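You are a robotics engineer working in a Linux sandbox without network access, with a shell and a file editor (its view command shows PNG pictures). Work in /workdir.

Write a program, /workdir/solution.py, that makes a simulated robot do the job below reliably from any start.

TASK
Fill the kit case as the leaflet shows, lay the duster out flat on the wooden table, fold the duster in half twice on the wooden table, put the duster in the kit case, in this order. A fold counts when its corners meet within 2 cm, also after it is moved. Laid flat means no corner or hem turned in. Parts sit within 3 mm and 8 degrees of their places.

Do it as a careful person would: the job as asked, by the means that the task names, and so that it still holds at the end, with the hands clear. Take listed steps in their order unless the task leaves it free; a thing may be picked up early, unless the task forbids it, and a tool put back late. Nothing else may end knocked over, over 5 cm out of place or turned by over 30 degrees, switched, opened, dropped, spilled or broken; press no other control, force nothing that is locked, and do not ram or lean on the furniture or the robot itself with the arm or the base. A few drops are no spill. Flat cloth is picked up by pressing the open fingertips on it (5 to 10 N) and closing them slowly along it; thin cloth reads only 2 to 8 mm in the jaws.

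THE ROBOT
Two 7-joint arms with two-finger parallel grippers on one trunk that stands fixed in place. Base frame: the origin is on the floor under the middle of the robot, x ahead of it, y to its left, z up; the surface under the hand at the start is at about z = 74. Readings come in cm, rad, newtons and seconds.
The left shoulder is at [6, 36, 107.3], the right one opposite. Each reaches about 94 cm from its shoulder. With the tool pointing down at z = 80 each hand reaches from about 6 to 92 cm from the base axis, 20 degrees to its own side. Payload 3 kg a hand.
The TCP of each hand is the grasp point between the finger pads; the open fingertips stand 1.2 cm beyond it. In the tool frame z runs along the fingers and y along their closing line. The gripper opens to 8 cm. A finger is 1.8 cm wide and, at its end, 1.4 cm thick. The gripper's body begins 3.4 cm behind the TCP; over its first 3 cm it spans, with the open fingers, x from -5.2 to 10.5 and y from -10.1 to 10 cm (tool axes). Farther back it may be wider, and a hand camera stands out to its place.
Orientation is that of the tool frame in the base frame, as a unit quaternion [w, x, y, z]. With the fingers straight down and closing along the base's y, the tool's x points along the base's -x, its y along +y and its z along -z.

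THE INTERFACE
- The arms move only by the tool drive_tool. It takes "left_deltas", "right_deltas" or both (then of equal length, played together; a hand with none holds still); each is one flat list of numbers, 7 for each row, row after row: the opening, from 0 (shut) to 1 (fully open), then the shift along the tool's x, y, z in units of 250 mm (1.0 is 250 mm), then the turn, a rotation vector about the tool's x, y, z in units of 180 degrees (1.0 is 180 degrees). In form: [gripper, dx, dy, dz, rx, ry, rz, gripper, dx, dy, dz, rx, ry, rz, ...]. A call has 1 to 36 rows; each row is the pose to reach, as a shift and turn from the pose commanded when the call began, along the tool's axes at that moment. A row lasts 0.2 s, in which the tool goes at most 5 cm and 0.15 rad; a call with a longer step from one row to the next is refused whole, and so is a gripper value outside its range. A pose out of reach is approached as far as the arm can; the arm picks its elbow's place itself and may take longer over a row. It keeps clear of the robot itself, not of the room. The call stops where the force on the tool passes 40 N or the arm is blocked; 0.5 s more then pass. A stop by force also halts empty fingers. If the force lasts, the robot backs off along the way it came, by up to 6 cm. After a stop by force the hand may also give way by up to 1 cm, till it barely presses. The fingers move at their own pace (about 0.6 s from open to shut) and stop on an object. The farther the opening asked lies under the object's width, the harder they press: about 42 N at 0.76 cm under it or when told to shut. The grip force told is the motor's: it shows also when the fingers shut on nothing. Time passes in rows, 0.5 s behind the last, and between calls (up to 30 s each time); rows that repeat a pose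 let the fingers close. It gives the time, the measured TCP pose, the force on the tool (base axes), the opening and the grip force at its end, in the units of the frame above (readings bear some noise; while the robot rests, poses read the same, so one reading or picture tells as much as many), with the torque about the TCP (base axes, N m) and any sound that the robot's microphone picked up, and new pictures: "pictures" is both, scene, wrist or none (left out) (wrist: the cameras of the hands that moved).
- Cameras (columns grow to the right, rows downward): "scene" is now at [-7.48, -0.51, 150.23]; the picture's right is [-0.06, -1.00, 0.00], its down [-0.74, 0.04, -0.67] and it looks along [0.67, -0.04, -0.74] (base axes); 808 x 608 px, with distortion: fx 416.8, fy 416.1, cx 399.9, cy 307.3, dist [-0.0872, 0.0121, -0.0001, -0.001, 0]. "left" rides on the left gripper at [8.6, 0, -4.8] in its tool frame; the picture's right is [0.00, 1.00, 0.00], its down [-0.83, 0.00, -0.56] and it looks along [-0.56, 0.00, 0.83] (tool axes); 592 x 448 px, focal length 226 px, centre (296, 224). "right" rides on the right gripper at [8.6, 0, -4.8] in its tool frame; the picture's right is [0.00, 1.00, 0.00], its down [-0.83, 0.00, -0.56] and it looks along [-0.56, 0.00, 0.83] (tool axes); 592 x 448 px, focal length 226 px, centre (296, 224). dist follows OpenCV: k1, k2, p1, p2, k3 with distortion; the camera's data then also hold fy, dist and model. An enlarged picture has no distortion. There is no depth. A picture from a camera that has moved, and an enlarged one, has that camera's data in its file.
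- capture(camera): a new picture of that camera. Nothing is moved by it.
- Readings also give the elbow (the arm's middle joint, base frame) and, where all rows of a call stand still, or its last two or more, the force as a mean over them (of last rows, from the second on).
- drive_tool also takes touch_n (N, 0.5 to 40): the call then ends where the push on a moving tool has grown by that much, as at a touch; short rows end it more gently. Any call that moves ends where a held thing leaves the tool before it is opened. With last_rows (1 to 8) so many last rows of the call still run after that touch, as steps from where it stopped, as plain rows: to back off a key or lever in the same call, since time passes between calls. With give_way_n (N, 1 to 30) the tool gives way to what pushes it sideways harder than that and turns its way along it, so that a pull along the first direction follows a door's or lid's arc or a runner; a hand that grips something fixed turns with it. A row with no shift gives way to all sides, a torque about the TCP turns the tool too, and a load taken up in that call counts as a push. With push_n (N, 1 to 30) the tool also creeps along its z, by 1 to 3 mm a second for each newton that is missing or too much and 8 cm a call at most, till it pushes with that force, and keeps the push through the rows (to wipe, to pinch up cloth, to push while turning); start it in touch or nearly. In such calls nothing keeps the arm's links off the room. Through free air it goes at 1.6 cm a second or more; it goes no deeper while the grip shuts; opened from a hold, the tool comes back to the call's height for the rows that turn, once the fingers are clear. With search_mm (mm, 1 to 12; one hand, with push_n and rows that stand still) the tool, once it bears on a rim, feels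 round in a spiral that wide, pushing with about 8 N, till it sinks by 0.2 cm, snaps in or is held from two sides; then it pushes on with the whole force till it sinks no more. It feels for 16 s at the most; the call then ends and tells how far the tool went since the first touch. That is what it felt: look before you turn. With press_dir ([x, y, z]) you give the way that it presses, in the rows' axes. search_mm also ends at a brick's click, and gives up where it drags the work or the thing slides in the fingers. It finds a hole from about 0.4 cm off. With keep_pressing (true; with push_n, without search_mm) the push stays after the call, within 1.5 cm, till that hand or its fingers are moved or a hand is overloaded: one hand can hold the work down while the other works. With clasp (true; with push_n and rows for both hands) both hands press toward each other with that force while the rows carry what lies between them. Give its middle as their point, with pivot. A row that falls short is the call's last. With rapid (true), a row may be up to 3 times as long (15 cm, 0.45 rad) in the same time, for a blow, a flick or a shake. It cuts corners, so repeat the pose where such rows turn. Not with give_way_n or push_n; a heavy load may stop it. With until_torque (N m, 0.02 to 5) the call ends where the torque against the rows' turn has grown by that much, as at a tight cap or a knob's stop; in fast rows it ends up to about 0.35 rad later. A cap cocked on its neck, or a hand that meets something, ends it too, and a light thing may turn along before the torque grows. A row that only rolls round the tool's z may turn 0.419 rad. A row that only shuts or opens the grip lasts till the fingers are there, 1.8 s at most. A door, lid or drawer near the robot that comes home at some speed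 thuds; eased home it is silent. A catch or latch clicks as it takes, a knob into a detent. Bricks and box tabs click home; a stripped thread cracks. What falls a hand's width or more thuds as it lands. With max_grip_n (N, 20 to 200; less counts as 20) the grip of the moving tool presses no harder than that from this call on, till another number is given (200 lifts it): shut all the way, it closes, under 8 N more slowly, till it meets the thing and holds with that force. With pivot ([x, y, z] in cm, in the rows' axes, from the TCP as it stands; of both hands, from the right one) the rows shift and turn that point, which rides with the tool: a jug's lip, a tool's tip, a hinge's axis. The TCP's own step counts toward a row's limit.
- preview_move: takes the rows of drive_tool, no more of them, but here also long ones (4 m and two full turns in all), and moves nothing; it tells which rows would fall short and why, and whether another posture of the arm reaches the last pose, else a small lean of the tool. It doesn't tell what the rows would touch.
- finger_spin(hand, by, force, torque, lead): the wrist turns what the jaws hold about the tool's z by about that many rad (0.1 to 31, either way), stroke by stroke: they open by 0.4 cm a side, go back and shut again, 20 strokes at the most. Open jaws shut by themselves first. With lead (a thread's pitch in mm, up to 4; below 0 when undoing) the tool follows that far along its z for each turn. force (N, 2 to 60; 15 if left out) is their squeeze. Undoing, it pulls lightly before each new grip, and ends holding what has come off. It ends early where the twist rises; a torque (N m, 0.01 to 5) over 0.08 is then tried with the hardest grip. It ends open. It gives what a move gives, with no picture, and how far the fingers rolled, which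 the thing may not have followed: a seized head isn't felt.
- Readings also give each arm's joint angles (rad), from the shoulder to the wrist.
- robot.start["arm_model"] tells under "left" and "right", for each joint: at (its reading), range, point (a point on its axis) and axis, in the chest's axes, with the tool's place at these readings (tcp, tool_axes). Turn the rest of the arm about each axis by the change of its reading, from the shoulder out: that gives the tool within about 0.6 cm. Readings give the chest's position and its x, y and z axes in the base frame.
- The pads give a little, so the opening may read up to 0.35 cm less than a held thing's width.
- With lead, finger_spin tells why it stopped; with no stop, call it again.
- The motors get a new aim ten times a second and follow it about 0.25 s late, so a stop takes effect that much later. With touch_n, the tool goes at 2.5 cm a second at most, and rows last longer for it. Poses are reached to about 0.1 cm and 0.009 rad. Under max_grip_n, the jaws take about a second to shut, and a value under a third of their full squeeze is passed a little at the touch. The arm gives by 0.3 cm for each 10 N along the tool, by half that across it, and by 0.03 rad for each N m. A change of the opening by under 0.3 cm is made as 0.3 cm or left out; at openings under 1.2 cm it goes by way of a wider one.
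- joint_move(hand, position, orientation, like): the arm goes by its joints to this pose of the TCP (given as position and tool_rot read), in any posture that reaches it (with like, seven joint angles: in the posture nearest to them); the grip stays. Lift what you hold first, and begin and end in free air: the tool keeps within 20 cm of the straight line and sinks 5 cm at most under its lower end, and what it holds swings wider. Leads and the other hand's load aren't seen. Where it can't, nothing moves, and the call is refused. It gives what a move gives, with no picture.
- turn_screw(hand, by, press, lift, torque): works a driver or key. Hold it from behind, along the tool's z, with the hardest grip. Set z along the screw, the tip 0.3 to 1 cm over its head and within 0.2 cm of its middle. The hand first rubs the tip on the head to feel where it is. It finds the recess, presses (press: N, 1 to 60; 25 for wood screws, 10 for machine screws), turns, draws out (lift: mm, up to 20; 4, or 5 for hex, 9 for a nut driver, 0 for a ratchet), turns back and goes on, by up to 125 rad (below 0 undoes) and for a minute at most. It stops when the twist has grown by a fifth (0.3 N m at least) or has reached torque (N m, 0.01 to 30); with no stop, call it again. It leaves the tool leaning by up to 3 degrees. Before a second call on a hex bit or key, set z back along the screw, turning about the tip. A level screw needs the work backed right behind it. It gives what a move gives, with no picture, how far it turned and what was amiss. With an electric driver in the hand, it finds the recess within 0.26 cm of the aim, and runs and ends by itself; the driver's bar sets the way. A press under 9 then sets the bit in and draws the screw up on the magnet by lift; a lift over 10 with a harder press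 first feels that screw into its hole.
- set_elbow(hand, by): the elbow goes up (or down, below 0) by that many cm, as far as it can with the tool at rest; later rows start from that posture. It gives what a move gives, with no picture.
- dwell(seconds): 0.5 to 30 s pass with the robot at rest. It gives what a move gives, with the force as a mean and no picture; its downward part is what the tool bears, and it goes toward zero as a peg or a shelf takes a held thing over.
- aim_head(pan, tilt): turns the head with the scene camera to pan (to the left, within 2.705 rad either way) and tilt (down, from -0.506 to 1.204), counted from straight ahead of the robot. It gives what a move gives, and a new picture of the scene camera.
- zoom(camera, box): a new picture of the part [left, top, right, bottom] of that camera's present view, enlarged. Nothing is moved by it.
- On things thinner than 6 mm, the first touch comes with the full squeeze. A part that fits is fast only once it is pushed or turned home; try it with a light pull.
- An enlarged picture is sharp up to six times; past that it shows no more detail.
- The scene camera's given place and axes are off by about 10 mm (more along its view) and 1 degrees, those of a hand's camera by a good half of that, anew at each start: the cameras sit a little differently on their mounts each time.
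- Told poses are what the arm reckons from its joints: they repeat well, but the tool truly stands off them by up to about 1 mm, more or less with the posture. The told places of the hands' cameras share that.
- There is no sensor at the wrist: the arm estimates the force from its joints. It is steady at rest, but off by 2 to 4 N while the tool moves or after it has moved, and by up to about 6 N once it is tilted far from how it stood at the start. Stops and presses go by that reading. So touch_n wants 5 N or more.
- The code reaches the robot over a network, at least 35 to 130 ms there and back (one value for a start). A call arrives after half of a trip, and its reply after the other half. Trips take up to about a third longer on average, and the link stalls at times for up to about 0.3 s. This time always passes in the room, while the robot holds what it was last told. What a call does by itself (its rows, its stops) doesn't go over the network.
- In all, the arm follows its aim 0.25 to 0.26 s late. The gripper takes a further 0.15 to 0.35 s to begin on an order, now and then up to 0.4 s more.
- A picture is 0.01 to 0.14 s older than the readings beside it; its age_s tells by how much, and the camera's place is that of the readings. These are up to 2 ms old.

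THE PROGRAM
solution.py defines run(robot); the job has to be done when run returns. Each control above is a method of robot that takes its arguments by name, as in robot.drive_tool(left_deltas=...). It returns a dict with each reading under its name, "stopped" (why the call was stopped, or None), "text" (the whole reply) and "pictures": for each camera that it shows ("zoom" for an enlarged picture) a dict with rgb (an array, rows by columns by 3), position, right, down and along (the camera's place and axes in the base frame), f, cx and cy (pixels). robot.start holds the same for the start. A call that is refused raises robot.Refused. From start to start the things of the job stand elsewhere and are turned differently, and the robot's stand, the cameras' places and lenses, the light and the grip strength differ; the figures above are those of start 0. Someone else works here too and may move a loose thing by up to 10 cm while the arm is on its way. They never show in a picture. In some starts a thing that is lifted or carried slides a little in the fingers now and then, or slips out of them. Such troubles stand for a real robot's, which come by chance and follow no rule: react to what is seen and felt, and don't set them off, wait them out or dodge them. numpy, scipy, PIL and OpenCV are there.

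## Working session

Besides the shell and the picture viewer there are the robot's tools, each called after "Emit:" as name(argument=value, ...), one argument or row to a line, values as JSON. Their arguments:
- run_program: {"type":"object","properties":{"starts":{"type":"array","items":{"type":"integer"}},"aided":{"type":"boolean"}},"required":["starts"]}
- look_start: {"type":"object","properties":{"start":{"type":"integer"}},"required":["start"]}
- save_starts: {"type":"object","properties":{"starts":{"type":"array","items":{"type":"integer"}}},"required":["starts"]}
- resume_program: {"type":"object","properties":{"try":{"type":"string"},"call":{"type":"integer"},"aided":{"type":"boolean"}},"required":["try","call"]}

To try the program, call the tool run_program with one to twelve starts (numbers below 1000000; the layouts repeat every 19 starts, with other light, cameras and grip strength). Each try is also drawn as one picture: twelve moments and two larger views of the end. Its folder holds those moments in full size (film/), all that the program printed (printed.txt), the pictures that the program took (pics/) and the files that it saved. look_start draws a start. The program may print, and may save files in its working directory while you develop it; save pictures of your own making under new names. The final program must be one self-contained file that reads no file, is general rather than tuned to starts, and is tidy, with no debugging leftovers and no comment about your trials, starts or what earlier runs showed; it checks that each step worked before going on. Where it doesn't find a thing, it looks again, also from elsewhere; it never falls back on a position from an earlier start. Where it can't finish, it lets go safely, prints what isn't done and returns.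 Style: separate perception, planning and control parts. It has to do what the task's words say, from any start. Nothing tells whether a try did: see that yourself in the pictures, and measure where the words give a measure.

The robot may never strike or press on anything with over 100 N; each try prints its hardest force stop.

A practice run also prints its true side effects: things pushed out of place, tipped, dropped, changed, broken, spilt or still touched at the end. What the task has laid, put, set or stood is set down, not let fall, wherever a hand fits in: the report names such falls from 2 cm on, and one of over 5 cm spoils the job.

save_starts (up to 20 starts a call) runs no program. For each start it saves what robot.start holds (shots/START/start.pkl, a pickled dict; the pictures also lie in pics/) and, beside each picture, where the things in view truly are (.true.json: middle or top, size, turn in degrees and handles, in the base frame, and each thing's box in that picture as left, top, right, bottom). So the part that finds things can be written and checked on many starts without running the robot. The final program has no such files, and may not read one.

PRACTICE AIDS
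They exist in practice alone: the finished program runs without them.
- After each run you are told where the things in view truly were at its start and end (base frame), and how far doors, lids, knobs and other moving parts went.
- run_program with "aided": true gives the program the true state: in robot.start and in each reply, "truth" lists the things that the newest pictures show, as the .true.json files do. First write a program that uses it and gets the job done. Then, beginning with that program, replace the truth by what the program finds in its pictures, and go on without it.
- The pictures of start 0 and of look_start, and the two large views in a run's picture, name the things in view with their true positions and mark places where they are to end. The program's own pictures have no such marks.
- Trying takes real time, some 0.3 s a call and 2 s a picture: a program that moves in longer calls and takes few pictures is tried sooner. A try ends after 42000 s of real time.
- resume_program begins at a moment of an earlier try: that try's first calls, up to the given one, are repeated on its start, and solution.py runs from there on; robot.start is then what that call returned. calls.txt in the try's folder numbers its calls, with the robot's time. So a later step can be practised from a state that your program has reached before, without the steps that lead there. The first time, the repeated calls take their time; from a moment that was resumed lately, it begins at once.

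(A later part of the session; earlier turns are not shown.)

```bash
cd /workdir; cat dev/spy.py dev/lab.py dev/setups.py dev/c27.py; cat dev/strip.py dev/seq.py; cat src/g_room.py | sed -n 1,204p
```

```text
# ---------------------------------------------------------------- development harness
import pickle, os, traceback
LOG = open('log.txt', 'a')
def log(*a):
    print(*a, file=LOG); LOG.flush()
np.set_printoptions(precision=2, suppress=True, linewidth=220)
TRUTH = {}
class Spy:
    def __init__(s, robot):
        s.robot = robot; s.start = robot.start; s.Refused = robot.Refused; s.n = 0; s.time = 0; s.note(robot.start)
    def note(s, rep):
        for t in rep.get('truth') or []:
            TRUTH[t['name'] + ('_top' if 'top' in t else '')] = t
    def __getattr__(s, name):
        def call(**k):
            try: rep = getattr(s.robot, name)(**k)
            except s.Refused as e: log('   REFUSED', name, str(e)[:200]); raise
            s.n += 1; s.note(rep); s.time = rep.get('time', s.time)
            if name == 'preview_move' and 'fall short' in rep['text']: log('   PREVIEW', rep['text'][:260].replace('\n', ' '))
            if name == 'drive_tool':
                H = [h for h in HANDS if h + '_deltas' in k]
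                opt = {a: b for a, b in k.items() if not a.endswith('_deltas') and a != 'pictures'}
                extra = [l for l in rep['text'].split('\n') if 'short' in l or 'heard' in l or 'sound' in l or 'search' in l or 'first touch' in l]
                log(f"   #{s.n} t={rep['time']} r{len(k[H[0] + '_deltas']) // 7}", opt or '', ' | '.join(
                    f"{h[0]} {np.array(rep[h + '_position'])} a={Pose.read(rep, h).angles.round().astype(int)} F={np.array(rep[h + '_ft_force']).round().astype(int)} w={rep[h + '_gripper_width']} e={aside(rep, h)}" for h in H),
                    ('STOP ' + rep['stopped'][8:110]) if rep['stopped'] else '', *[e[:200] for e in extra])
            elif name in ('set_elbow', 'joint_move'): log(f"   #{s.n} t={rep['time']} {name}", k['hand'], aside(rep, k['hand']), rep['stopped'] or '')
            return rep
        return call
def aside(rep, h):
    n = perp(unit((Pose.read(rep, h).place([0, 0, -20.7]) - SHOULDER[h])[:2])); return round(float((rep[h + '_elbow'] - SHOULDER[h])[:2] @ n))

COUNT = [0]
def show_sheet(work, sheet, plan, tag):
    t = TRUTH.get('duster'); COUNT[0] += 1
    im = np.clip(plan.rgb[..., ::-1], 0, 255).astype(np.uint8)[::-1, ::-1].copy()
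    def px(p): return (int(im.shape[1] - 1 - (p[1] - plan.low[1]) / plan.cell), int(im.shape[0] - 1 - (p[0] - plan.low[0]) / plan.cell))
    if sheet.found:
        for tip in sheet.tips: cv2.circle(im, px(tip.place), 4, (0, 255, 0) if tip.crisp else (0, 255, 255), -1)
    if t:
        for k, p in enumerate(t['own_corners']):
            cv2.circle(im, px(p), 4, (0, 0, 255), 1); cv2.putText(im, str(k), px(p), 0, .5, (0, 0, 255), 1)
    c = px((work.table.front + 21, sheet.middle[1] if sheet.found else work.planner.lane)); R = int(26 / plan.cell)
    work.shown = (im, px, c, R, f'top_{COUNT[0]:02d}_{tag}.jpg'); mark(work)
    log('LOOK', COUNT[0], tag, 't', work.arms.readings['time'], 'call', work.arms.robot.n, 'area', round(sheet.area), 'short', sheet.found and round(sheet.shortfall(), 1), t and (t['own_corners'], t['lies_open'], t['top_z']))
def mark(work, *poses):
    im, px, c, R, name = work.shown
    for p in poses: cv2.line(im, px(p.place([0, -2, 0])), px(p.place([0, 2, 0])), (0, 255, 0), 2)
    cv2.imwrite(name, cv2.getRectSubPix(im, (2 * R, 2 * R), (float(c[0]), float(c[1]))))
def keep(name, thing):
    pickle.dump(thing, open(name + '.pkl', 'wb'))
def raw(p): return dict(rgb=np.clip(p.rgb, 0, 255).astype(np.uint8), position=p.position, axes=p.axes, f=p.f, centre=p.centre)
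class Lab:
    """Helpers for experiments resumed from an earlier run."""
    def __init__(s, robot, table, case, mount=None):
        s.robot = Spy(robot); s.n = 0
        s.place = Workplace(s.robot); s.arms = s.place.arms
        s.place.case = Case(*case); s.place.table = T = Table.__new__(Table); vars(T).update(table); T.leaflet = np.array(T.leaflet)
        s.work = DusterWork(s.place); s.planner = s.work.planner
        if mount: s.place.eyes.mount = {h: np.array(m) for h, m in mount.items()}
    def truth(s, tag):
        s.robot.capture(camera='scene'); t = TRUTH['duster']; log(tag, 'call', s.robot.n, t['own_corners'], mismatch().max(), t['top_z'], [s.arms.width(h) for h in HANDS]); return np.array(t['own_corners'])
    def corners(s):
        """far right, far left, near left, near right"""
        s.robot.capture(camera='scene'); c = np.array(TRUTH['duster']['own_corners'])[:, :2]; m = c.mean(0)
        return np.array(sorted(c, key=lambda p: (bearing(p - m) + 90) % 360))
    def save(s, rgb, tag):
        s.n += 1; cv2.imwrite(f'top_{s.n:02d}_{tag}.jpg', cv2.resize(np.ascontiguousarray(rgb[..., ::-1]), (400, 300), interpolation=cv2.INTER_AREA))
    def snap(s, h, tag, box=(186, 200, 406, 366)):
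        s.save(s.robot.zoom(camera=h, box=list(box))['pictures']['zoom']['rgb'], tag)
    def scene(s, point, tag, half=18, cam='scene'):
        pic = Picture.read(s.robot.capture(camera=cam)['pictures'][cam]); c = pic.project(point); r = half * pic.f / dist(pic.position, point)
        box = [int(v) for v in (max(c[0] - r * 1.33, 0), max(c[1] - r, 0), min(c[0] + r * 1.33, pic.size[0]), min(c[1] + r, pic.size[1]))]
        s.snap(cam, tag, box)
    def top(s, tag, xy, h='left', spots=()):
        a = s.arms; a.rise(HANDS, 88); o = HANDS[1 - HANDS.index(h)]
        s.place.go({o: Pose((40, SIDE[o] * 35, 108)), h: Pose((xy[0] - 2, xy[1], 106), 0, 25)}, opening=8)
        pic = Picture.read(s.robot.capture(camera=h)['pictures'][h])
        plan = Plan(pic, (xy[0] - 16.5, xy[1] - 22), (xy[0] + 16.5, xy[1] + 22), 74.3, .11)
        im = np.uint8(np.clip(plan.rgb, 0, 255))[::-1, ::-1].copy()
        for p in TRUTH['duster']['own_corners']: cv2.circle(im, (int(im.shape[1] - 1 - (p[1] - plan.low[1]) / .11), int(im.shape[0] - 1 - (p[0] - plan.low[0]) / .11)), 3, (255, 0, 0), 1)
        s.save(im, tag); log('TOP', tag, TRUTH['duster']['own_corners'], mismatch(), TRUTH['duster']['top_z'])
        for p in spots:
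            c = pic.project(at(p, 74.5)); s.snap(h, tag + 'z', [int(v) for v in (c[0] - 48, c[1] - 36, c[0] + 48, c[1] + 36)])
        return Sheet(plan, 0.2)
def mismatch():
    c = np.array(TRUTH['duster']['own_corners'])
    return np.array([[dist(a, b) for b in c] for a in c])[np.triu_indices(4, 1)].round(1)
START6 = (dict(front=40.0, back=109.9, right=-58.3, left=55.4, leaflet=[[82.2, -31.9], [83.2, 10.1]]), (60.0, -29.0, 0.0))
def run(robot):
    lab = Lab(robot, *SETUP)
    try: experiment(lab, lab.arms)
    except Exception: log(traceback.format_exc()); print('crashed')
def next_variant(variants):
    try:
        n = int(open('/workdir/dev/counter').read()); open('/workdir/dev/counter', 'w').write(str(n + 1))
    except Exception as e:
        log('no counter', e); n = int.from_bytes(os.urandom(2), 'big')
    v = variants[n % len(variants)]; log('VARIANT', n, v); return v
SETUPS = {3: ({'front': 40.0, 'back': 109.9, 'left': 55.4, 'right': -58.45, 'leaflet': [[77.44, -18.44], [86.18, 22.65]]}, [59.93, -29.0, -0.32], {'left': [0.04672, 0.77828, 0.54155, 0.00987, 0.00328, -0.00229], 'right': [-0.25366, -0.39019, -0.95862, 0.00114, 0.00291, -0.00265]}), 15: ({'front': 25.0, 'back': 94.6, 'left': 50.6, 'right': -63.25, 'leaflet': [[68.89, -27.52], [62.32, 13.96]]}, [44.99, -33.97, 0.36], {'left': [-0.64086, 0.65769, 0.05491, -0.00713, -0.00607, -0.00075], 'right': [0.46435, 0.10472, 1.2399, -0.00733, -0.00306, -0.00343]}), 5: ({'front': 30.1, 'back': 100.0, 'left': 35.6, 'right': -78.25, 'leaflet': [[79.61, -60.13], [66.64, -20.18]]}, [49.99, -48.99, 0.41], {'left': [-0.35084, -0.18678, 0.15378, 0.0038, -0.02004, 0.00297], 'right': [0.08764, 0.23082, -0.52644, 0.00179, 0.00121, 0.00602]}), 6: ({'front': 40.0, 'back': 109.3, 'left': 55.4, 'right': -58.15, 'leaflet': [[82.15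, -31.88], [83.25, 10.11]]}, [60.0, -29.03, 0.14], {'left': [0.03724, 0.54341, 0.34294, -0.01168, -0.00791, 0.00457], 'right': [-0.03222, -0.12267, 0.21495, 0.0034, -0.00636, -0.00017]}), 0: ({'front': 34.9, 'back': 104.5, 'left': 50.6, 'right': -63.25, 'leaflet': [[76.5, -36.05], [78.7, 5.9]]}, [54.91, -34.05, 0.32], {'left': [0.07025, 0.2293, -0.52714, -0.00148, -0.0024, -0.00102], 'right': [0.58763, 0.40846, 0.09241, 0.00767, 0.00721, -0.0042]}), 17: ({'front': 25.0, 'back': 94.6, 'left': 40.7, 'right': -73.15, 'leaflet': [[65.92, -42.66], [72.49, -1.18]]}, [45.01, -43.94, 0.02], {'left': [-0.25356, -0.34587, 0.6299, -0.00465, -0.00923, 0.01182], 'right': [0.8066, 0.0945, -1.09257, -0.00299, -0.00402, -0.01137]})}
def run(robot):
    k = int(open('/workdir/dev/which').read()); lab = Lab(robot, *SETUPS[k])
    try:
        w = Logged(lab.place); lab.robot.capture(camera='scene'); c = np.array(TRUTH['duster']['own_corners']); w.seen_at = c[:, 1].mean()
        w.order = sorted(range(4), key=lambda i: (c[i, 1] < c[:, 1].mean(), c[i, 2] * np.sign(c[i, 1] - c[:, 1].mean())))
        ok = w.second_fold() and w.stow(); sheet = w.look(TRAY_Z + 0.4); log('STOWED', w.planner.is_stowed(sheet), lab.robot.time)
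    except Exception: log(traceback.format_exc()); print('crashed')
import glob,sys,cv2,numpy as np
# strip.py RUN size cols start:first-last ...
run,S,cols=sys.argv[1],int(sys.argv[2]),int(sys.argv[3]); ims=[]
for a in sys.argv[4:]:
    st,r=a.split(':'); lo,hi=map(int,r.split('-'))
    for k in range(lo,hi+1):
        f=glob.glob(f'runs/{run}_start{st}/top_{k:02d}_*')
        if f: im=cv2.resize(cv2.imread(f[0]),(S,S),interpolation=cv2.INTER_AREA); cv2.putText(im,f"{st}/{f[0].split('top_')[1][:-4]}",(3,S-5),0,.45,(255,255,255),1); ims.append(im)
    while len(ims)%cols: ims.append(ims[0]*0)
cv2.imwrite('v/a.png',np.vstack([np.hstack(ims[k:k+cols]) for k in range(0,len(ims),cols)]))
import glob,re,sys
for d in sorted(glob.glob(f'runs/{sys.argv[1]}_*'),key=lambda d:int(d.split('start')[1].split('_')[0])):
    out=[]; folded=False
    for l in open(d+'/log.txt'):
        m=re.match(r'LOOK (\d+) (\S+) t (\S+) .* area (\d+) short (\S+)',l); w=l.split()
        if m: out.append({'toward':'t','away':'a','smooth':'s','fetch':'f','drag':'D','fold1':'F','fold2':'F','stow':'G','stowed':'T'}.get(m[2],'')+m[4]+(f'/{m[5]}' if int(m[4])>1055 else '')+(f'@{float(m[3]):.0f}' if m[2] in ('x','unfold') else ''))
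        elif l.startswith('LAY') and '-v' in sys.argv: out.append('['+w[3]+('*' if w[5]=='2' else '')+(f'~{w[7]}' if w[7]!='0' else '')+']')
        elif l.startswith('INSERT'): out.append('i' if w[1]=='True' else 'INSFAIL')
        elif l.startswith('TAKE False'): out.append('TAKEFAIL')
        elif l.startswith('ASIDE'): out.append('ASIDE')
        elif l.startswith('CARRYFAIL'): out.append('CF')
        elif l.startswith('NOPINCH'): out.append('NP')
        elif l.startswith('REL look'):
            v=float(re.search(r'max (\S+)',l)[1])
            if v>20: r=eval(re.search(r'(\[\[.*\]\])',l)[1]); v=max(sum(a*a for a in r[0])**.5, sum((a-b)**2 for a,b in zip(r[1],r[2]))**.5)
            out[-1]+='{%.1f}'%v
        elif l.startswith('SCOOP'): out.append('sc'+w[4] if w[2]=='True' else 'NOSCOOP')
        elif l.startswith('AIM False'): out.append('NOAIM')
        elif l.startswith('STOWED'): out.append(w[1].upper()+'@%.0f'%float(w[2]))
        elif l.startswith('Traceback'): out.append('CRASH')
        elif 'REFUSED' in l: out.append('REF')
    print(d.split('start')[1]+':',' '.join(out).replace('] ',']').replace('i i','ii').replace('i i','ii'))


# =====================================================================================
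# Planning
# =====================================================================================
# A step is a dict that gives a pose for one hand or for both.

SHOULDER = {hand: np.array([6.0, 36.0 * SIDE[hand], 107.3]) for hand in HANDS}
WRIST_MIDDLE = {"left": -50.0, "right": 45.0}    # the middle of each wrist's range of yaw
FULL_OPENING = 8.0
SILL_DEPTH, SILL_HEIGHTS = 2.8, (99.4, 103.6)


def cheapest(choices):
    """The things of (cost, thing) pairs, the cheapest first."""
    return [thing for _, thing in sorted(choices, key=lambda choice: choice[0])]


def box_points(low, high, spacing=1.2):
    """Points all over the faces of a box."""
    ticks = [np.linspace(a, b, int(np.ceil((b - a) / spacing)) + 1) for a, b in zip(low, high)]
    points = np.stack(np.meshgrid(*ticks), -1).reshape(-1, 3)
    return points[np.any((points == low) | (points == high), axis=1)]


HAND_BODY = np.vstack([
    box_points((-2.3, -10.2, -5.0), (2.3, 10.2, -3.4)),
    box_points((-3.2, -10.2, -10.2), (3.2, 10.2, -5.0)),
    box_points((-2.6, -10.2, -15.0), (2.6, 10.2, -10.2), 2.4),
    box_points((-5.2, -2.0, -8.6), (-2.0, 2.0, -4.4)),
    box_points((3.0, -1.7, -7.6), (11.0, 1.7, -3.4)),
    [[5 * np.cos(a), 5 * np.sin(a), z] for a in np.arange(0, 6.2, 0.4) for z in range(-26, -10, 3)]])
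FINGER = np.vstack([box_points((-0.9, 0.0, -1.0), (0.9, 1.4, FINGERTIP), 0.5),
                    box_points((-1.05, 0.6, -3.4), (1.05, 2.5, -1.0), 0.6)])


def finger_points(opening):
    finger = FINGER + [0, opening / 2, 0]
    return np.vstack([finger, finger * [1, -1, 1]])


def resting(pose, opening, z):
    """The pose, raised or lowered so that the fingers reach down to z."""
    return pose.shifted(UP * (z - pose.place(finger_points(opening))[:, 2].min()))


def wrist_turn(hand, pose):
    """The pose's yaw, counted from the middle of the wrist's range."""
    return wrap(pose.yaw - bearing(pose.position - SHOULDER[hand]) - WRIST_MIDDLE[hand])


def unwound(hand, pose):
    """The same pose, its yaw told as the wrist reaches it."""
    middle = bearing(pose.position - SHOULDER[hand]) + WRIST_MIDDLE[hand]
    return Pose(pose.position, middle + wrist_turn(hand, pose), *pose.angles[1:])


def arm_stretch(hand, pose):
    """The distance from the shoulder to the wrist: 20 with the arm folded, 72 with it straight."""
    x, y, z = (pose.place([0, 0, -20.7]) - SHOULDER[hand]) @ pose.axes
    return float(np.hypot(np.hypot(x, y) - 8.8, z))


def arm_joints(hand, pose):
    """The places of the elbow when it is up, of the wrist, and of the top of the hand."""
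    shoulder, top = SHOULDER[hand], pose.place([0, 0, -20.7])
    inward = (shoulder - top) @ pose.axes
    wrist = top + pose.axes[:, :2] @ unit(inward[:2]) * 8.8
    way, length = unit(wrist - shoulder), min(dist(wrist, shoulder), 71.9)
    along = (32.7 ** 2 - 39.3 ** 2 + length ** 2) / (2 * length)
    elbow = shoulder + way * along + unit(UP - way * way[2]) * np.sqrt(max(32.7 ** 2 - along ** 2, 0))
    return elbow, wrist, top


def wrist_bend(hand, pose):
    """The angle between the forearm and the fingers. Under 14 the wrist locks, and the arm moves roughly."""
    elbow, wrist, top = arm_joints(hand, pose)
    outward, fingers = at(unit((top - SHOULDER[hand])[:2]), 0), pose.axes[:, 2]
    steeper = np.subtract(*(bearing([-way[2], way @ outward]) for way in (wrist - elbow, fingers))) - 12.1
    return float(np.hypot(max(steeper, 0), np.degrees(np.arcsin(fingers @ np.cross(UP, outward)))))


def strain(hand, pose):
    """How awkward a pose is for the arm: 0 when it is easy, a few when it is barely possible."""
    return ((wrist_turn(hand, pose) / 140) ** 4 + max(arm_stretch(hand, pose) - 66, 0) / 3
            + max(19 - wrist_bend(hand, pose), 0) / 6)


def reaches(hand, pose):
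    return 23 < arm_stretch(hand, pose) < 70.5 and abs(wrist_turn(hand, pose)) < 152


def pulled_into_reach(hand, pose):
    """The pose, shifted toward the shoulder as far as the arm needs."""
    back = at(unit((SHOULDER[hand] - pose.position)[:2]), 0)
    while arm_stretch(hand, pose) > 69 and dist(pose.position[:2], SHOULDER[hand][:2]) > 40:
        pose = pose.shifted(back)
    return pose


def leaned_into_reach(hand, pose):
    """The pose, leaning toward the shoulder or away from it as little as the arm needs."""
    axis, rated = np.cross(UP, SHOULDER[hand] - pose.position), []
    for lean in sorted(range(-36, 37, 2), key=abs):
        leaned = pose.turned(axis, lean)
        beyond = max(abs(arm_stretch(hand, leaned) - 46.75) - 22.25, 0)
        if not beyond and wrist_bend(hand, leaned) > 15 and lean < 12:
            return leaned
        rated.append((beyond, leaned))
    return cheapest(rated)[0]


def interpolated(start, steps, length, turn):
    """Steps from `start` on that are at most `length` cm and `turn` degrees apart."""
    fine = []
    for step in steps:
        legs = {hand: (unwound(hand, start[hand]), unwound(hand, step.get(hand, start[hand])))
                for hand in start}
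        count = 1 + int(max(max(dist(a.position, b.position) / length,
                                (0.3 * np.abs(a.angles - b.angles).sum()
                                 + 0.7 * dist(a.angles, b.angles)) / turn) for a, b in legs.values()))
        fine += [{hand: a.toward(b, (k + 1) / count) for hand, (a, b) in legs.items()}
                 for k in range(count)]
        start = fine[-1]
    return fine


class Solid:
    """A convex obstacle, given by points on its faces and their outward normals."""

    def __init__(self, faces):
        self.normals = np.array([unit(normal) for _, normal in faces])
        self.offsets = np.array([point @ unit(normal) for point, normal in faces])

    @staticmethod
    def box(middle, half, axes):
        return Solid([(middle + sign * axes[:, k] * half[k], sign * axes[:, k])
                      for k in range(3) for sign in (-1, 1)])

    def distance(self, points):
        return float((points @ self.normals.T - self.offsets).max(1).min())


class Post:
    """An upright cylinder as an obstacle."""

    def __init__(self, place, radius, top):
        self.place, self.radius, self.top = np.array(place[:2], float), radius, top

    def distance(self, points):
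        out = np.linalg.norm(points[:, :2] - self.place, axis=1) - self.radius
        return float(np.maximum(out, points[:, 2] - self.top).min())


def fixtures(table):
    """The leaflet, and the wall with its window sill that runs along the table's right edge."""
    right, left = (at(end, TABLE_Z) for end in table.leaflet)
    along = unit(left - right)
    back = np.cross(along, UP)
    face = -back * np.cos(np.radians(LEAFLET_LEAN)) + UP * np.sin(np.radians(LEAFLET_LEAN))
    leaflet = Solid([(right, face), (right, -along), (left, along),
                     (right + back * LEAFLET_DEPTH, back), (right + UP * LEAFLET_HEIGHT, UP)])
    wall = Solid([(np.array([0, table.right, 0]), [0, 1, 0])])
    sill = Solid([(np.array([0, table.right + SILL_DEPTH, 0]), [0, 1, 0]),
                  (UP * SILL_HEIGHTS[0], -UP), (UP * SILL_HEIGHTS[1], UP)])
    return [leaflet, wall, sill]


def case_solids(case):
    """The case's three free walls and its rack."""
    (x, y), rim = CASE_HALF - 0.2, RIM_Z - TABLE_Z
    boxes = [((-x, 0), (0.3, y, rim)), ((0, y), (x, 0.3, rim)), ((0, -y), (x, 0.3, rim)),
             ((RACK_LOW + RACK_HIGH) / 2, (*(RACK_HIGH - RACK_LOW) / 2 + 0.4, RACK_Z - TABLE_Z))]
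    return [Solid.box(case.place(middle, TABLE_Z), half, about(UP, case.yaw)) for middle, half in boxes]


def clearance(obstacles, pose, opening):
    """How near a hand comes to the obstacles, or its body to the table."""
    body = pose.place(HAND_BODY)
    points = np.vstack([body, pose.place(finger_points(opening))])
    return min([body[:, 2].min() - TABLE_Z] + [obstacle.distance(points) for obstacle in obstacles])


def arm_line(hand, pose):
    """Points along the forearm and the wrist."""
    elbow, wrist, top = arm_joints(hand, pose)
    return np.vstack([np.linspace(elbow, wrist, 12), np.linspace(wrist, top, 3),
                      pose.place([[0, 0, z] for z in (-25, -15)])])


def arms_gap(step, spare=0.0):
    """The room left between the two hands, and between the arms with so much to spare."""
    lines = [arm_line(hand, step[hand]) for hand in HANDS]
    left, right = (step[hand].place(HAND_BODY[::3]) for hand in HANDS)
    return float(min(spatial.distance.cdist(*lines).min() - 13 - spare,
                     spatial.distance.cdist(left, right).min() - 0.5,
                     spatial.distance.cdist(left, lines[1]).min() - 7 - spare,
                     spatial.distance.cdist(right, lines[0]).min() - 7 - spare))


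def is_free(obstacles, step, opening=0.0):
    """Whether the hands reach a step, clear of the room and of each other."""
    return (all(reaches(hand, pose) and clearance(obstacles, pose, opening) > 0.5
                for hand, pose in step.items()) and (len(step) < 2 or arms_gap(step) > 1.0))
```

```bash
cd /workdir; python3 dev/seq.py 077 -v; ls runs/077_start198 | head -80
```

```text
190: i TAKEFAIL i TAKEFAIL TAKEFAIL iii 219@386 D398 [19]t493 [28]a890 [-5]a868 [-3]t907 [4]a911 [-95*]a971 s1053 s1085/0.7 F554{0.5} F558{0.6} sc0.29 F557{0.6} sc0.29 558@864 [-13]a501 [-2]a493 [4]t490 D424 [14]t441 [39]
191: iiii INSFAIL
192: iiiii 223@288 D360 [-22]t351 [-63*~4]a575 [-50]t795 f792 [-84*~2]a945 [-75~4]a1023 s1099/1.8 s1107/1.7 f1106/1.6 [95*]a968 s1097/1.3 s1106/1.3 f1099/1.3 [-98*~2]a854 [4~2]a918 s997 s990 [85*]a1086/1.4 s1110/1.4 s1112/1.4 f1069/1.5 [-92*~2]
193: iiiii 222@301 D348 [-6]t408 [24~2]a830 [-1]t902 [-83~4]a986 s1009 s1010 [-85*~4]a780 [5]t956 s1035 s1048 [2~2]a962 s1012 s1036 [-89~4]a976 s1011 s1016 [-90~4]a1066/0.9 s1109/0.6 F560{1.3} F560{1.2} sc0.26 G286{1.8} G284{2.1} G279{1.9} G265{2.0} 266@1082
195: iiiii 199@294 D400 [-1]t388 [14]a518 [22]t746 f749 [91*]a866 [0]a802 [-1]a749 [1]a736 D337 [-6]t749 [-5]a1046 s1101/0.4 F563{1.9} 562@865 [-5]a494 [2]a456 [3]a406 D304 [6]t363 [-26]
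197: iiiii 252@286 D365 [-8]t390 [1]t489 [41]a658 [-45]t1023 s1091/1.2 s1100/1.2 f1000 [-84]a901 f882 [-79*]a705 [11]t1046 s1095/1.1 s1104/1.2 f1003 [-81]a1050 s1074/0.8 F572{3.5} F573{3.5} sc0.27 G293{3.6} G292{3.4} sc0.36 G287{3.3} G284{3.6} G276{3.4} sc0.4 T275{3.7} TRUE@1079
198: iiiii 243@286 D427 [6]t515 [36~2]a634 [-30]t980 s1083/0.5 F552{0.8} F550{0.9} sc0.24 G264{6.4} G267{6.6} G263{6.9} sc0.55 T270{7.5} FALSE@674 277@682 D166 D286 [17]t255 D245 [-6]t464 [-35~2]a757 [2~2]a655 [0~2]a642 [-5~2]a646 D291 [2]
199: iiiii 225@298 D398 [8]t284 D380 [0]t518 [3]a1022 s1087/0.5 F555{0.9} F558{1.2} sc0.27 G281{1.1} G282{1.3} G280{1.3} sc0.45 T276{1.5} TRUE@716
202: iiiii 234@271 D520 [-20]t621 [-43~4]a705 [120*]a448 D366 [-17]t857 [-12~4]a847 s992 s999 [93*]a971 s1043 s1045 [86]a1007 s1074/1.5 s1078/1.5 [-83*~4]CF a200 D211 D375 [10]t368 [-37~4]a363 [43]t544 f547 [-35~4]
203: iiiii 222@263 D307 [-28]t360 [-16]a401 f390 [50]t456 [-1]t496 [6]t544 [-39~2]a537 [-43]a677 [50]t754 [-42~2]a745 [100*]a1031 s1097/0.6 F555{1.7} F554{2.4} sc0.25 G274{1.5} G278{2.0} sc0.42 T276{2.0} TRUE@1000
205: i INSFAIL iiii 240@453 D544 [9]t416 f416 [-34~2]a802 f768 [101*]a921 f894 [90*]a1003 s1083/0.7 s1091/0.5 F557{0.4} F560{0.4} F557{0.5} F555{0.5} F554{0.5} F553{0.5} 554@924 [-22~2]a540 [-4]a474 [2]a508 D385 [1]
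207: iiiii 222@288 D438 [17]t454 [-6]t546 [-40]a923 [86]a1061/0.9 s1099/0.4 F547{1.5} F537{1.3} F541{1.4} NOSCOOP NOSCOOP NOSCOOP F542{1.4} NOSCOOP NOSCOOP NOSCOOP 541@602 f535 [-20]t550 [-3]t512 [-2]t437 D371 [19]t291 D353 [-10]t490 [42]a685 [6]a680 [-6]a684 [-7]a685 D396 [0]
calls.txt
corner07.pkl
corner08.pkl
corner09.pkl
corner10.pkl
corner11.pkl
corner12.pkl
film
film.png
log.txt
look01.pkl
look02.pkl
look03.pkl
look04.pkl
look05.pkl
look06.pkl
look07.pkl
look08.pkl
look09.pkl
look10.pkl
look11.pkl
look12.pkl
look13.pkl
look14.pkl
look15.pkl
look16.pkl
look17.pkl
look18.pkl
look19.pkl
look20.pkl
look21.pkl
look22.pkl
look23.pkl
pics
printed.txt
solution.py
top_01_x.jpg
top_02_drag.jpg
top_03_toward.jpg
top_04_away.jpg
top_05_toward.jpg
top_06_smooth.jpg
top_07_fold2.jpg
top_08_fold2.jpg
top_09_stow.jpg
top_10_stow.jpg
top_11_stow.jpg
top_12_stowed.jpg
top_13_unfold.jpg
top_14_drag.jpg
top_15_drag.jpg
top_16_toward.jpg
top_17_drag.jpg
top_18_toward.jpg
top_19_away.jpg
top_20_away.jpg
top_21_away.jpg
top_22_away.jpg
top_23_drag.jpg
```

```bash
cd /workdir; python3 dev/strip.py 077 250 7 192:6-19 193:4-17; grep -l rapid dev/*.py | head; ls runs | sed 's/_start.*//' | uniq -c | tail -30 | tr '\n' ' '
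```

```text
      6 048      12 049      12 050       1 051      10 052      12 053      12 054       1 055       1 056       1 057       1 058       1 059       1 060       1 061       1 062       1 063       1 064      12 065      12 066      12 067      12 068       1 069       1 070       1 071       1 072       1 073       1 074       1 075       1 076      12 077 
```

View /workdir/v/a.png

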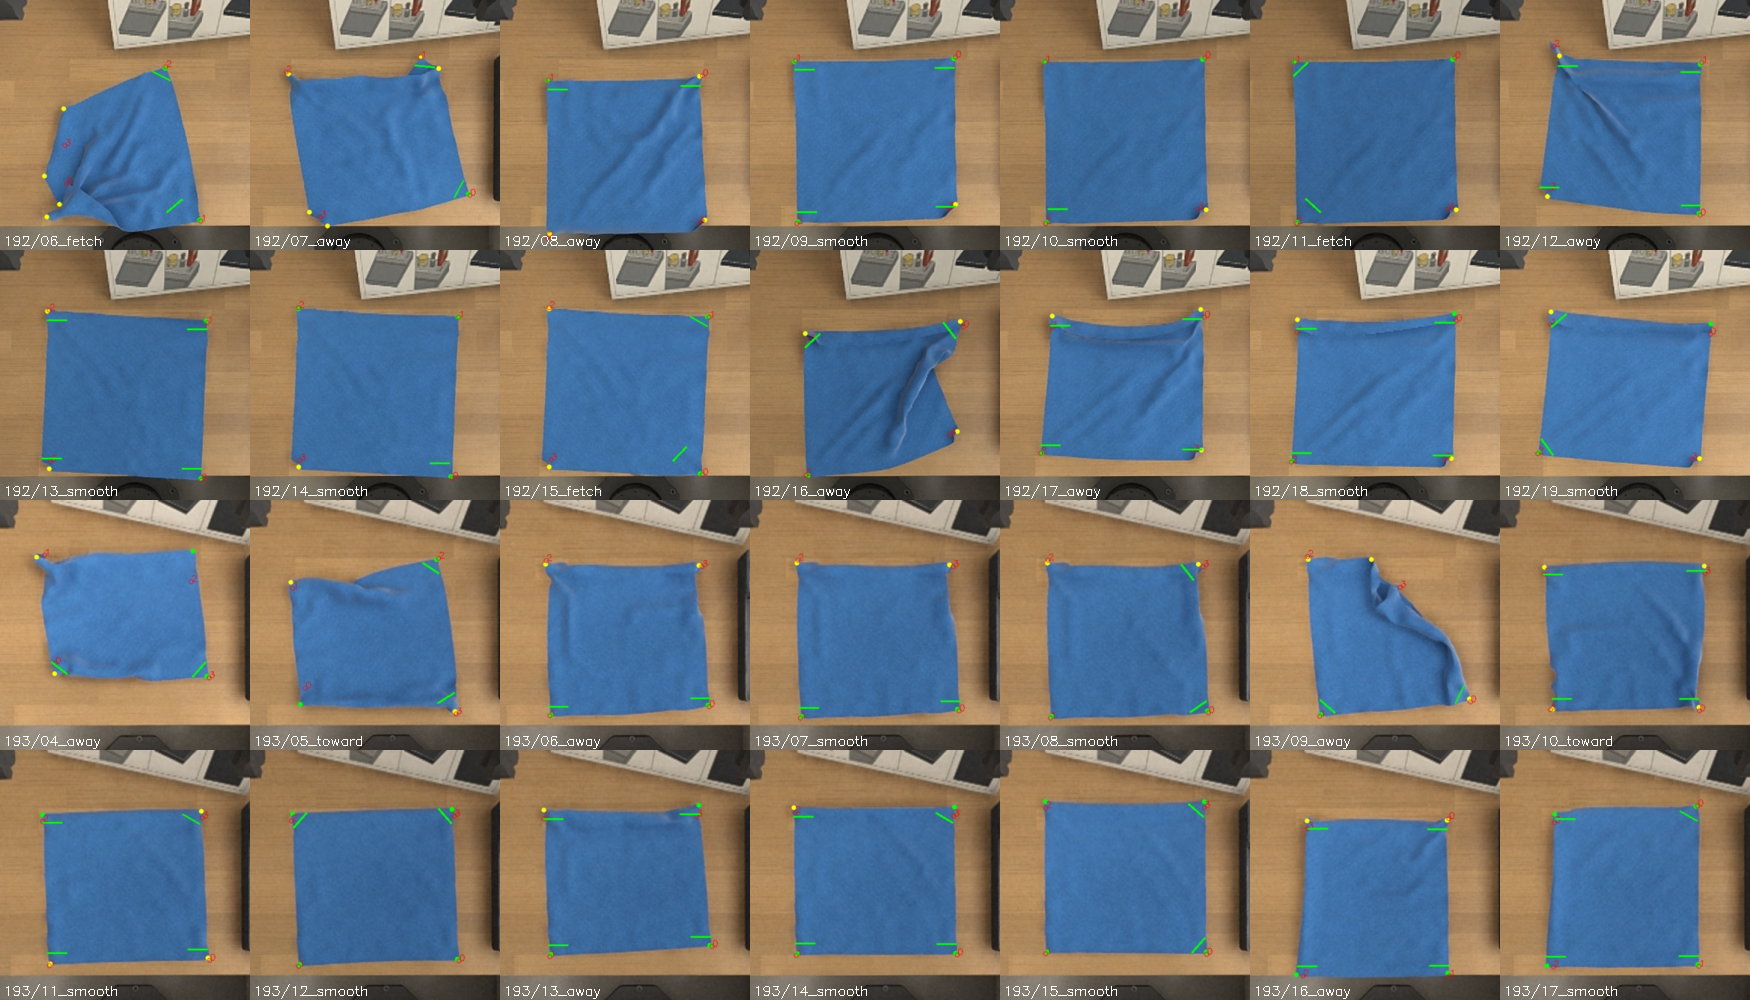

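```bash
cd /workdir; for r in 067 068; do python3 dev/seq.py $r | cut -c1-260; done; grep -h "^LOOK" runs/077_start192/log.txt | cut -c1-75 | sed -n 6,12p
```

```text
0: 218@38 D327 t413 a308 a297 D405 t463 a929 t983 s1091/2.0 s1100/2.0 CF a259 D319 t453 a847 a914 t914 a925 a985 s1041 s1046 a877
1: 212@44 D299 t567 D322 t703 a850 t849 a939 a985 s1075/1.3 s1071/1.2 a957 CF a247 D427 t444 a965 a1025 s1086/0.7 F552 F296
2: 223@41 D328 t436 a420 t743 a838 a967 t832 t638 t682 D481 t592 a730 t773 NP a773 a924 a856 a967 a989 s1095/0.3 F556 F303
0: 218@40 D412 t442 a432 a372 D425 t479 a460 a373 a413 D349 t375 D450 t788 a636 a633 a716 D352 t570 a592 a505 f476
1: 213@45 D342 t453 a1064/1.0 s1103/0.4 F556 F297 296@339 D269 t271 D346 t329 a429 t509 f512 a504 a437 f362 f361 D439 t413 a746 CF a361 D316 t312 D374
2: 223@38 D345 t552 a1006 s1041 s1042 f1025 a1003 s1020 s1051 a1001 s1089/0.5 F562 F312 312@511 D316 t416 a466 a424 t526 D444 t409 a788 f788 a955 s1071/0.9 s1099/0.6 F555 F303
3: 222@42 D490 t382 a659 a509 t743 f669 a851 f821 a434 a493 f485 t730 D573 t325 a504 a781 CF a178 D443 t408 a604 f514 t897 a810 CF
4: 243@41 D402 t367 a441 a434 D538 t548 a842 s928 s928 f908 a992 s1055 s1067/0.8 a947 s1027 s1038 f1002 a902 s1005 s1021 f963 a943 s1029 f993 a733 D423 t376 D289
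5: 202@45 D400 t419 a538 a453 f443 t676 a996 s1058/1.1 s1078/1.1 a1066/1.1 s1104/0.3 F559 F290 290@643 D409 t466 a743 a471 D329 t610 a851 s1044 s1063/0.7 F507 F274
6: 237@39 D499 t518 CF a211 D398 t390 a550 a782 f738 a644 a477 a430 D510 t789 a1022 s1092/0.3 F553 F278 278@755 D397 t499 a573 a936 s989 s995
7: 251@44 D398 t555 CF a293 D323 t619 a604 a598 a675 f557 f559 a475 t732 a888 f873 CF a280 D436 t555 a1009 s1071/0.7 F546 F286
8: 245@37 D356 t654 a1038 s1054 s1081/1.2 a1068/1.1 s1107/0.5 F555 F320 321@435 D359 t758 a1007 s1096/0.3 F548 F287 288@747 D420 t762 f724 a571 a629 f612
9: 224@42 D447 t440 f421 t566 a912 s1003 s994 a1064/0.9 s1104/0.8 s1108/0.9 f986 a1003 f992 a934 s1077/1.0 s1096/0.4 F558 F293 293@713 D374 t514 a942 s960 s970 f960 a609
12: 228@40 D361 t560 a750 f719 a974 s1015 s1058/1.1 a1010 s1047 s1059/1.3 f1047 a1004 s1065/1.6 s1102/0.2 F549 F314 314@650 D279 t282 D304 CF t397 D354 t410 a395 f365 t595
15: 235@39 D441 t453 D456 t688 a695 a419 a356 D370 t378 t414 CF a352 D303 t470 a888 s1051 s1074/0.5 F553 F308
LOOK 6 fetch t 498.3 call 291 area 792 short 7.1 ([[38.8, 14.8, 74.5], [31.
LOOK 7 away t 557.1 call 318 area 945 short 3.5 ([[36.4, -23.1, 74.1], [65.
LOOK 8 away t 607.9 call 337 area 1023 short 1.8 ([[61.3, -15.7, 74.2], [60
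LOOK 9 smooth t 622.4 call 348 area 1099 short 1.8 ([[65.2, -16.4, 74.1], [
LOOK 10 smooth t 644.6 call 365 area 1107 short 1.7 ([[65.0, -16.4, 74.1], 
LOOK 11 fetch t 658.0 call 378 area 1106 short 1.6 ([[65.0, -16.4, 74.1], [
LOOK 12 away t 716.8 call 405 area 968 short 2.5 ([[32.3, -14.1, 74.1], [64Traceback (most recent call last):
  File "/workdir/dev/seq.py", line 19, in <module>
    elif l.startswith('STOWED'): out.append(w[1].upper()+'@%.0f'%float(w[2]))
                                                                 ~~~~~^^^^^^
ValueError: could not convert string to float: '[14.1'
```

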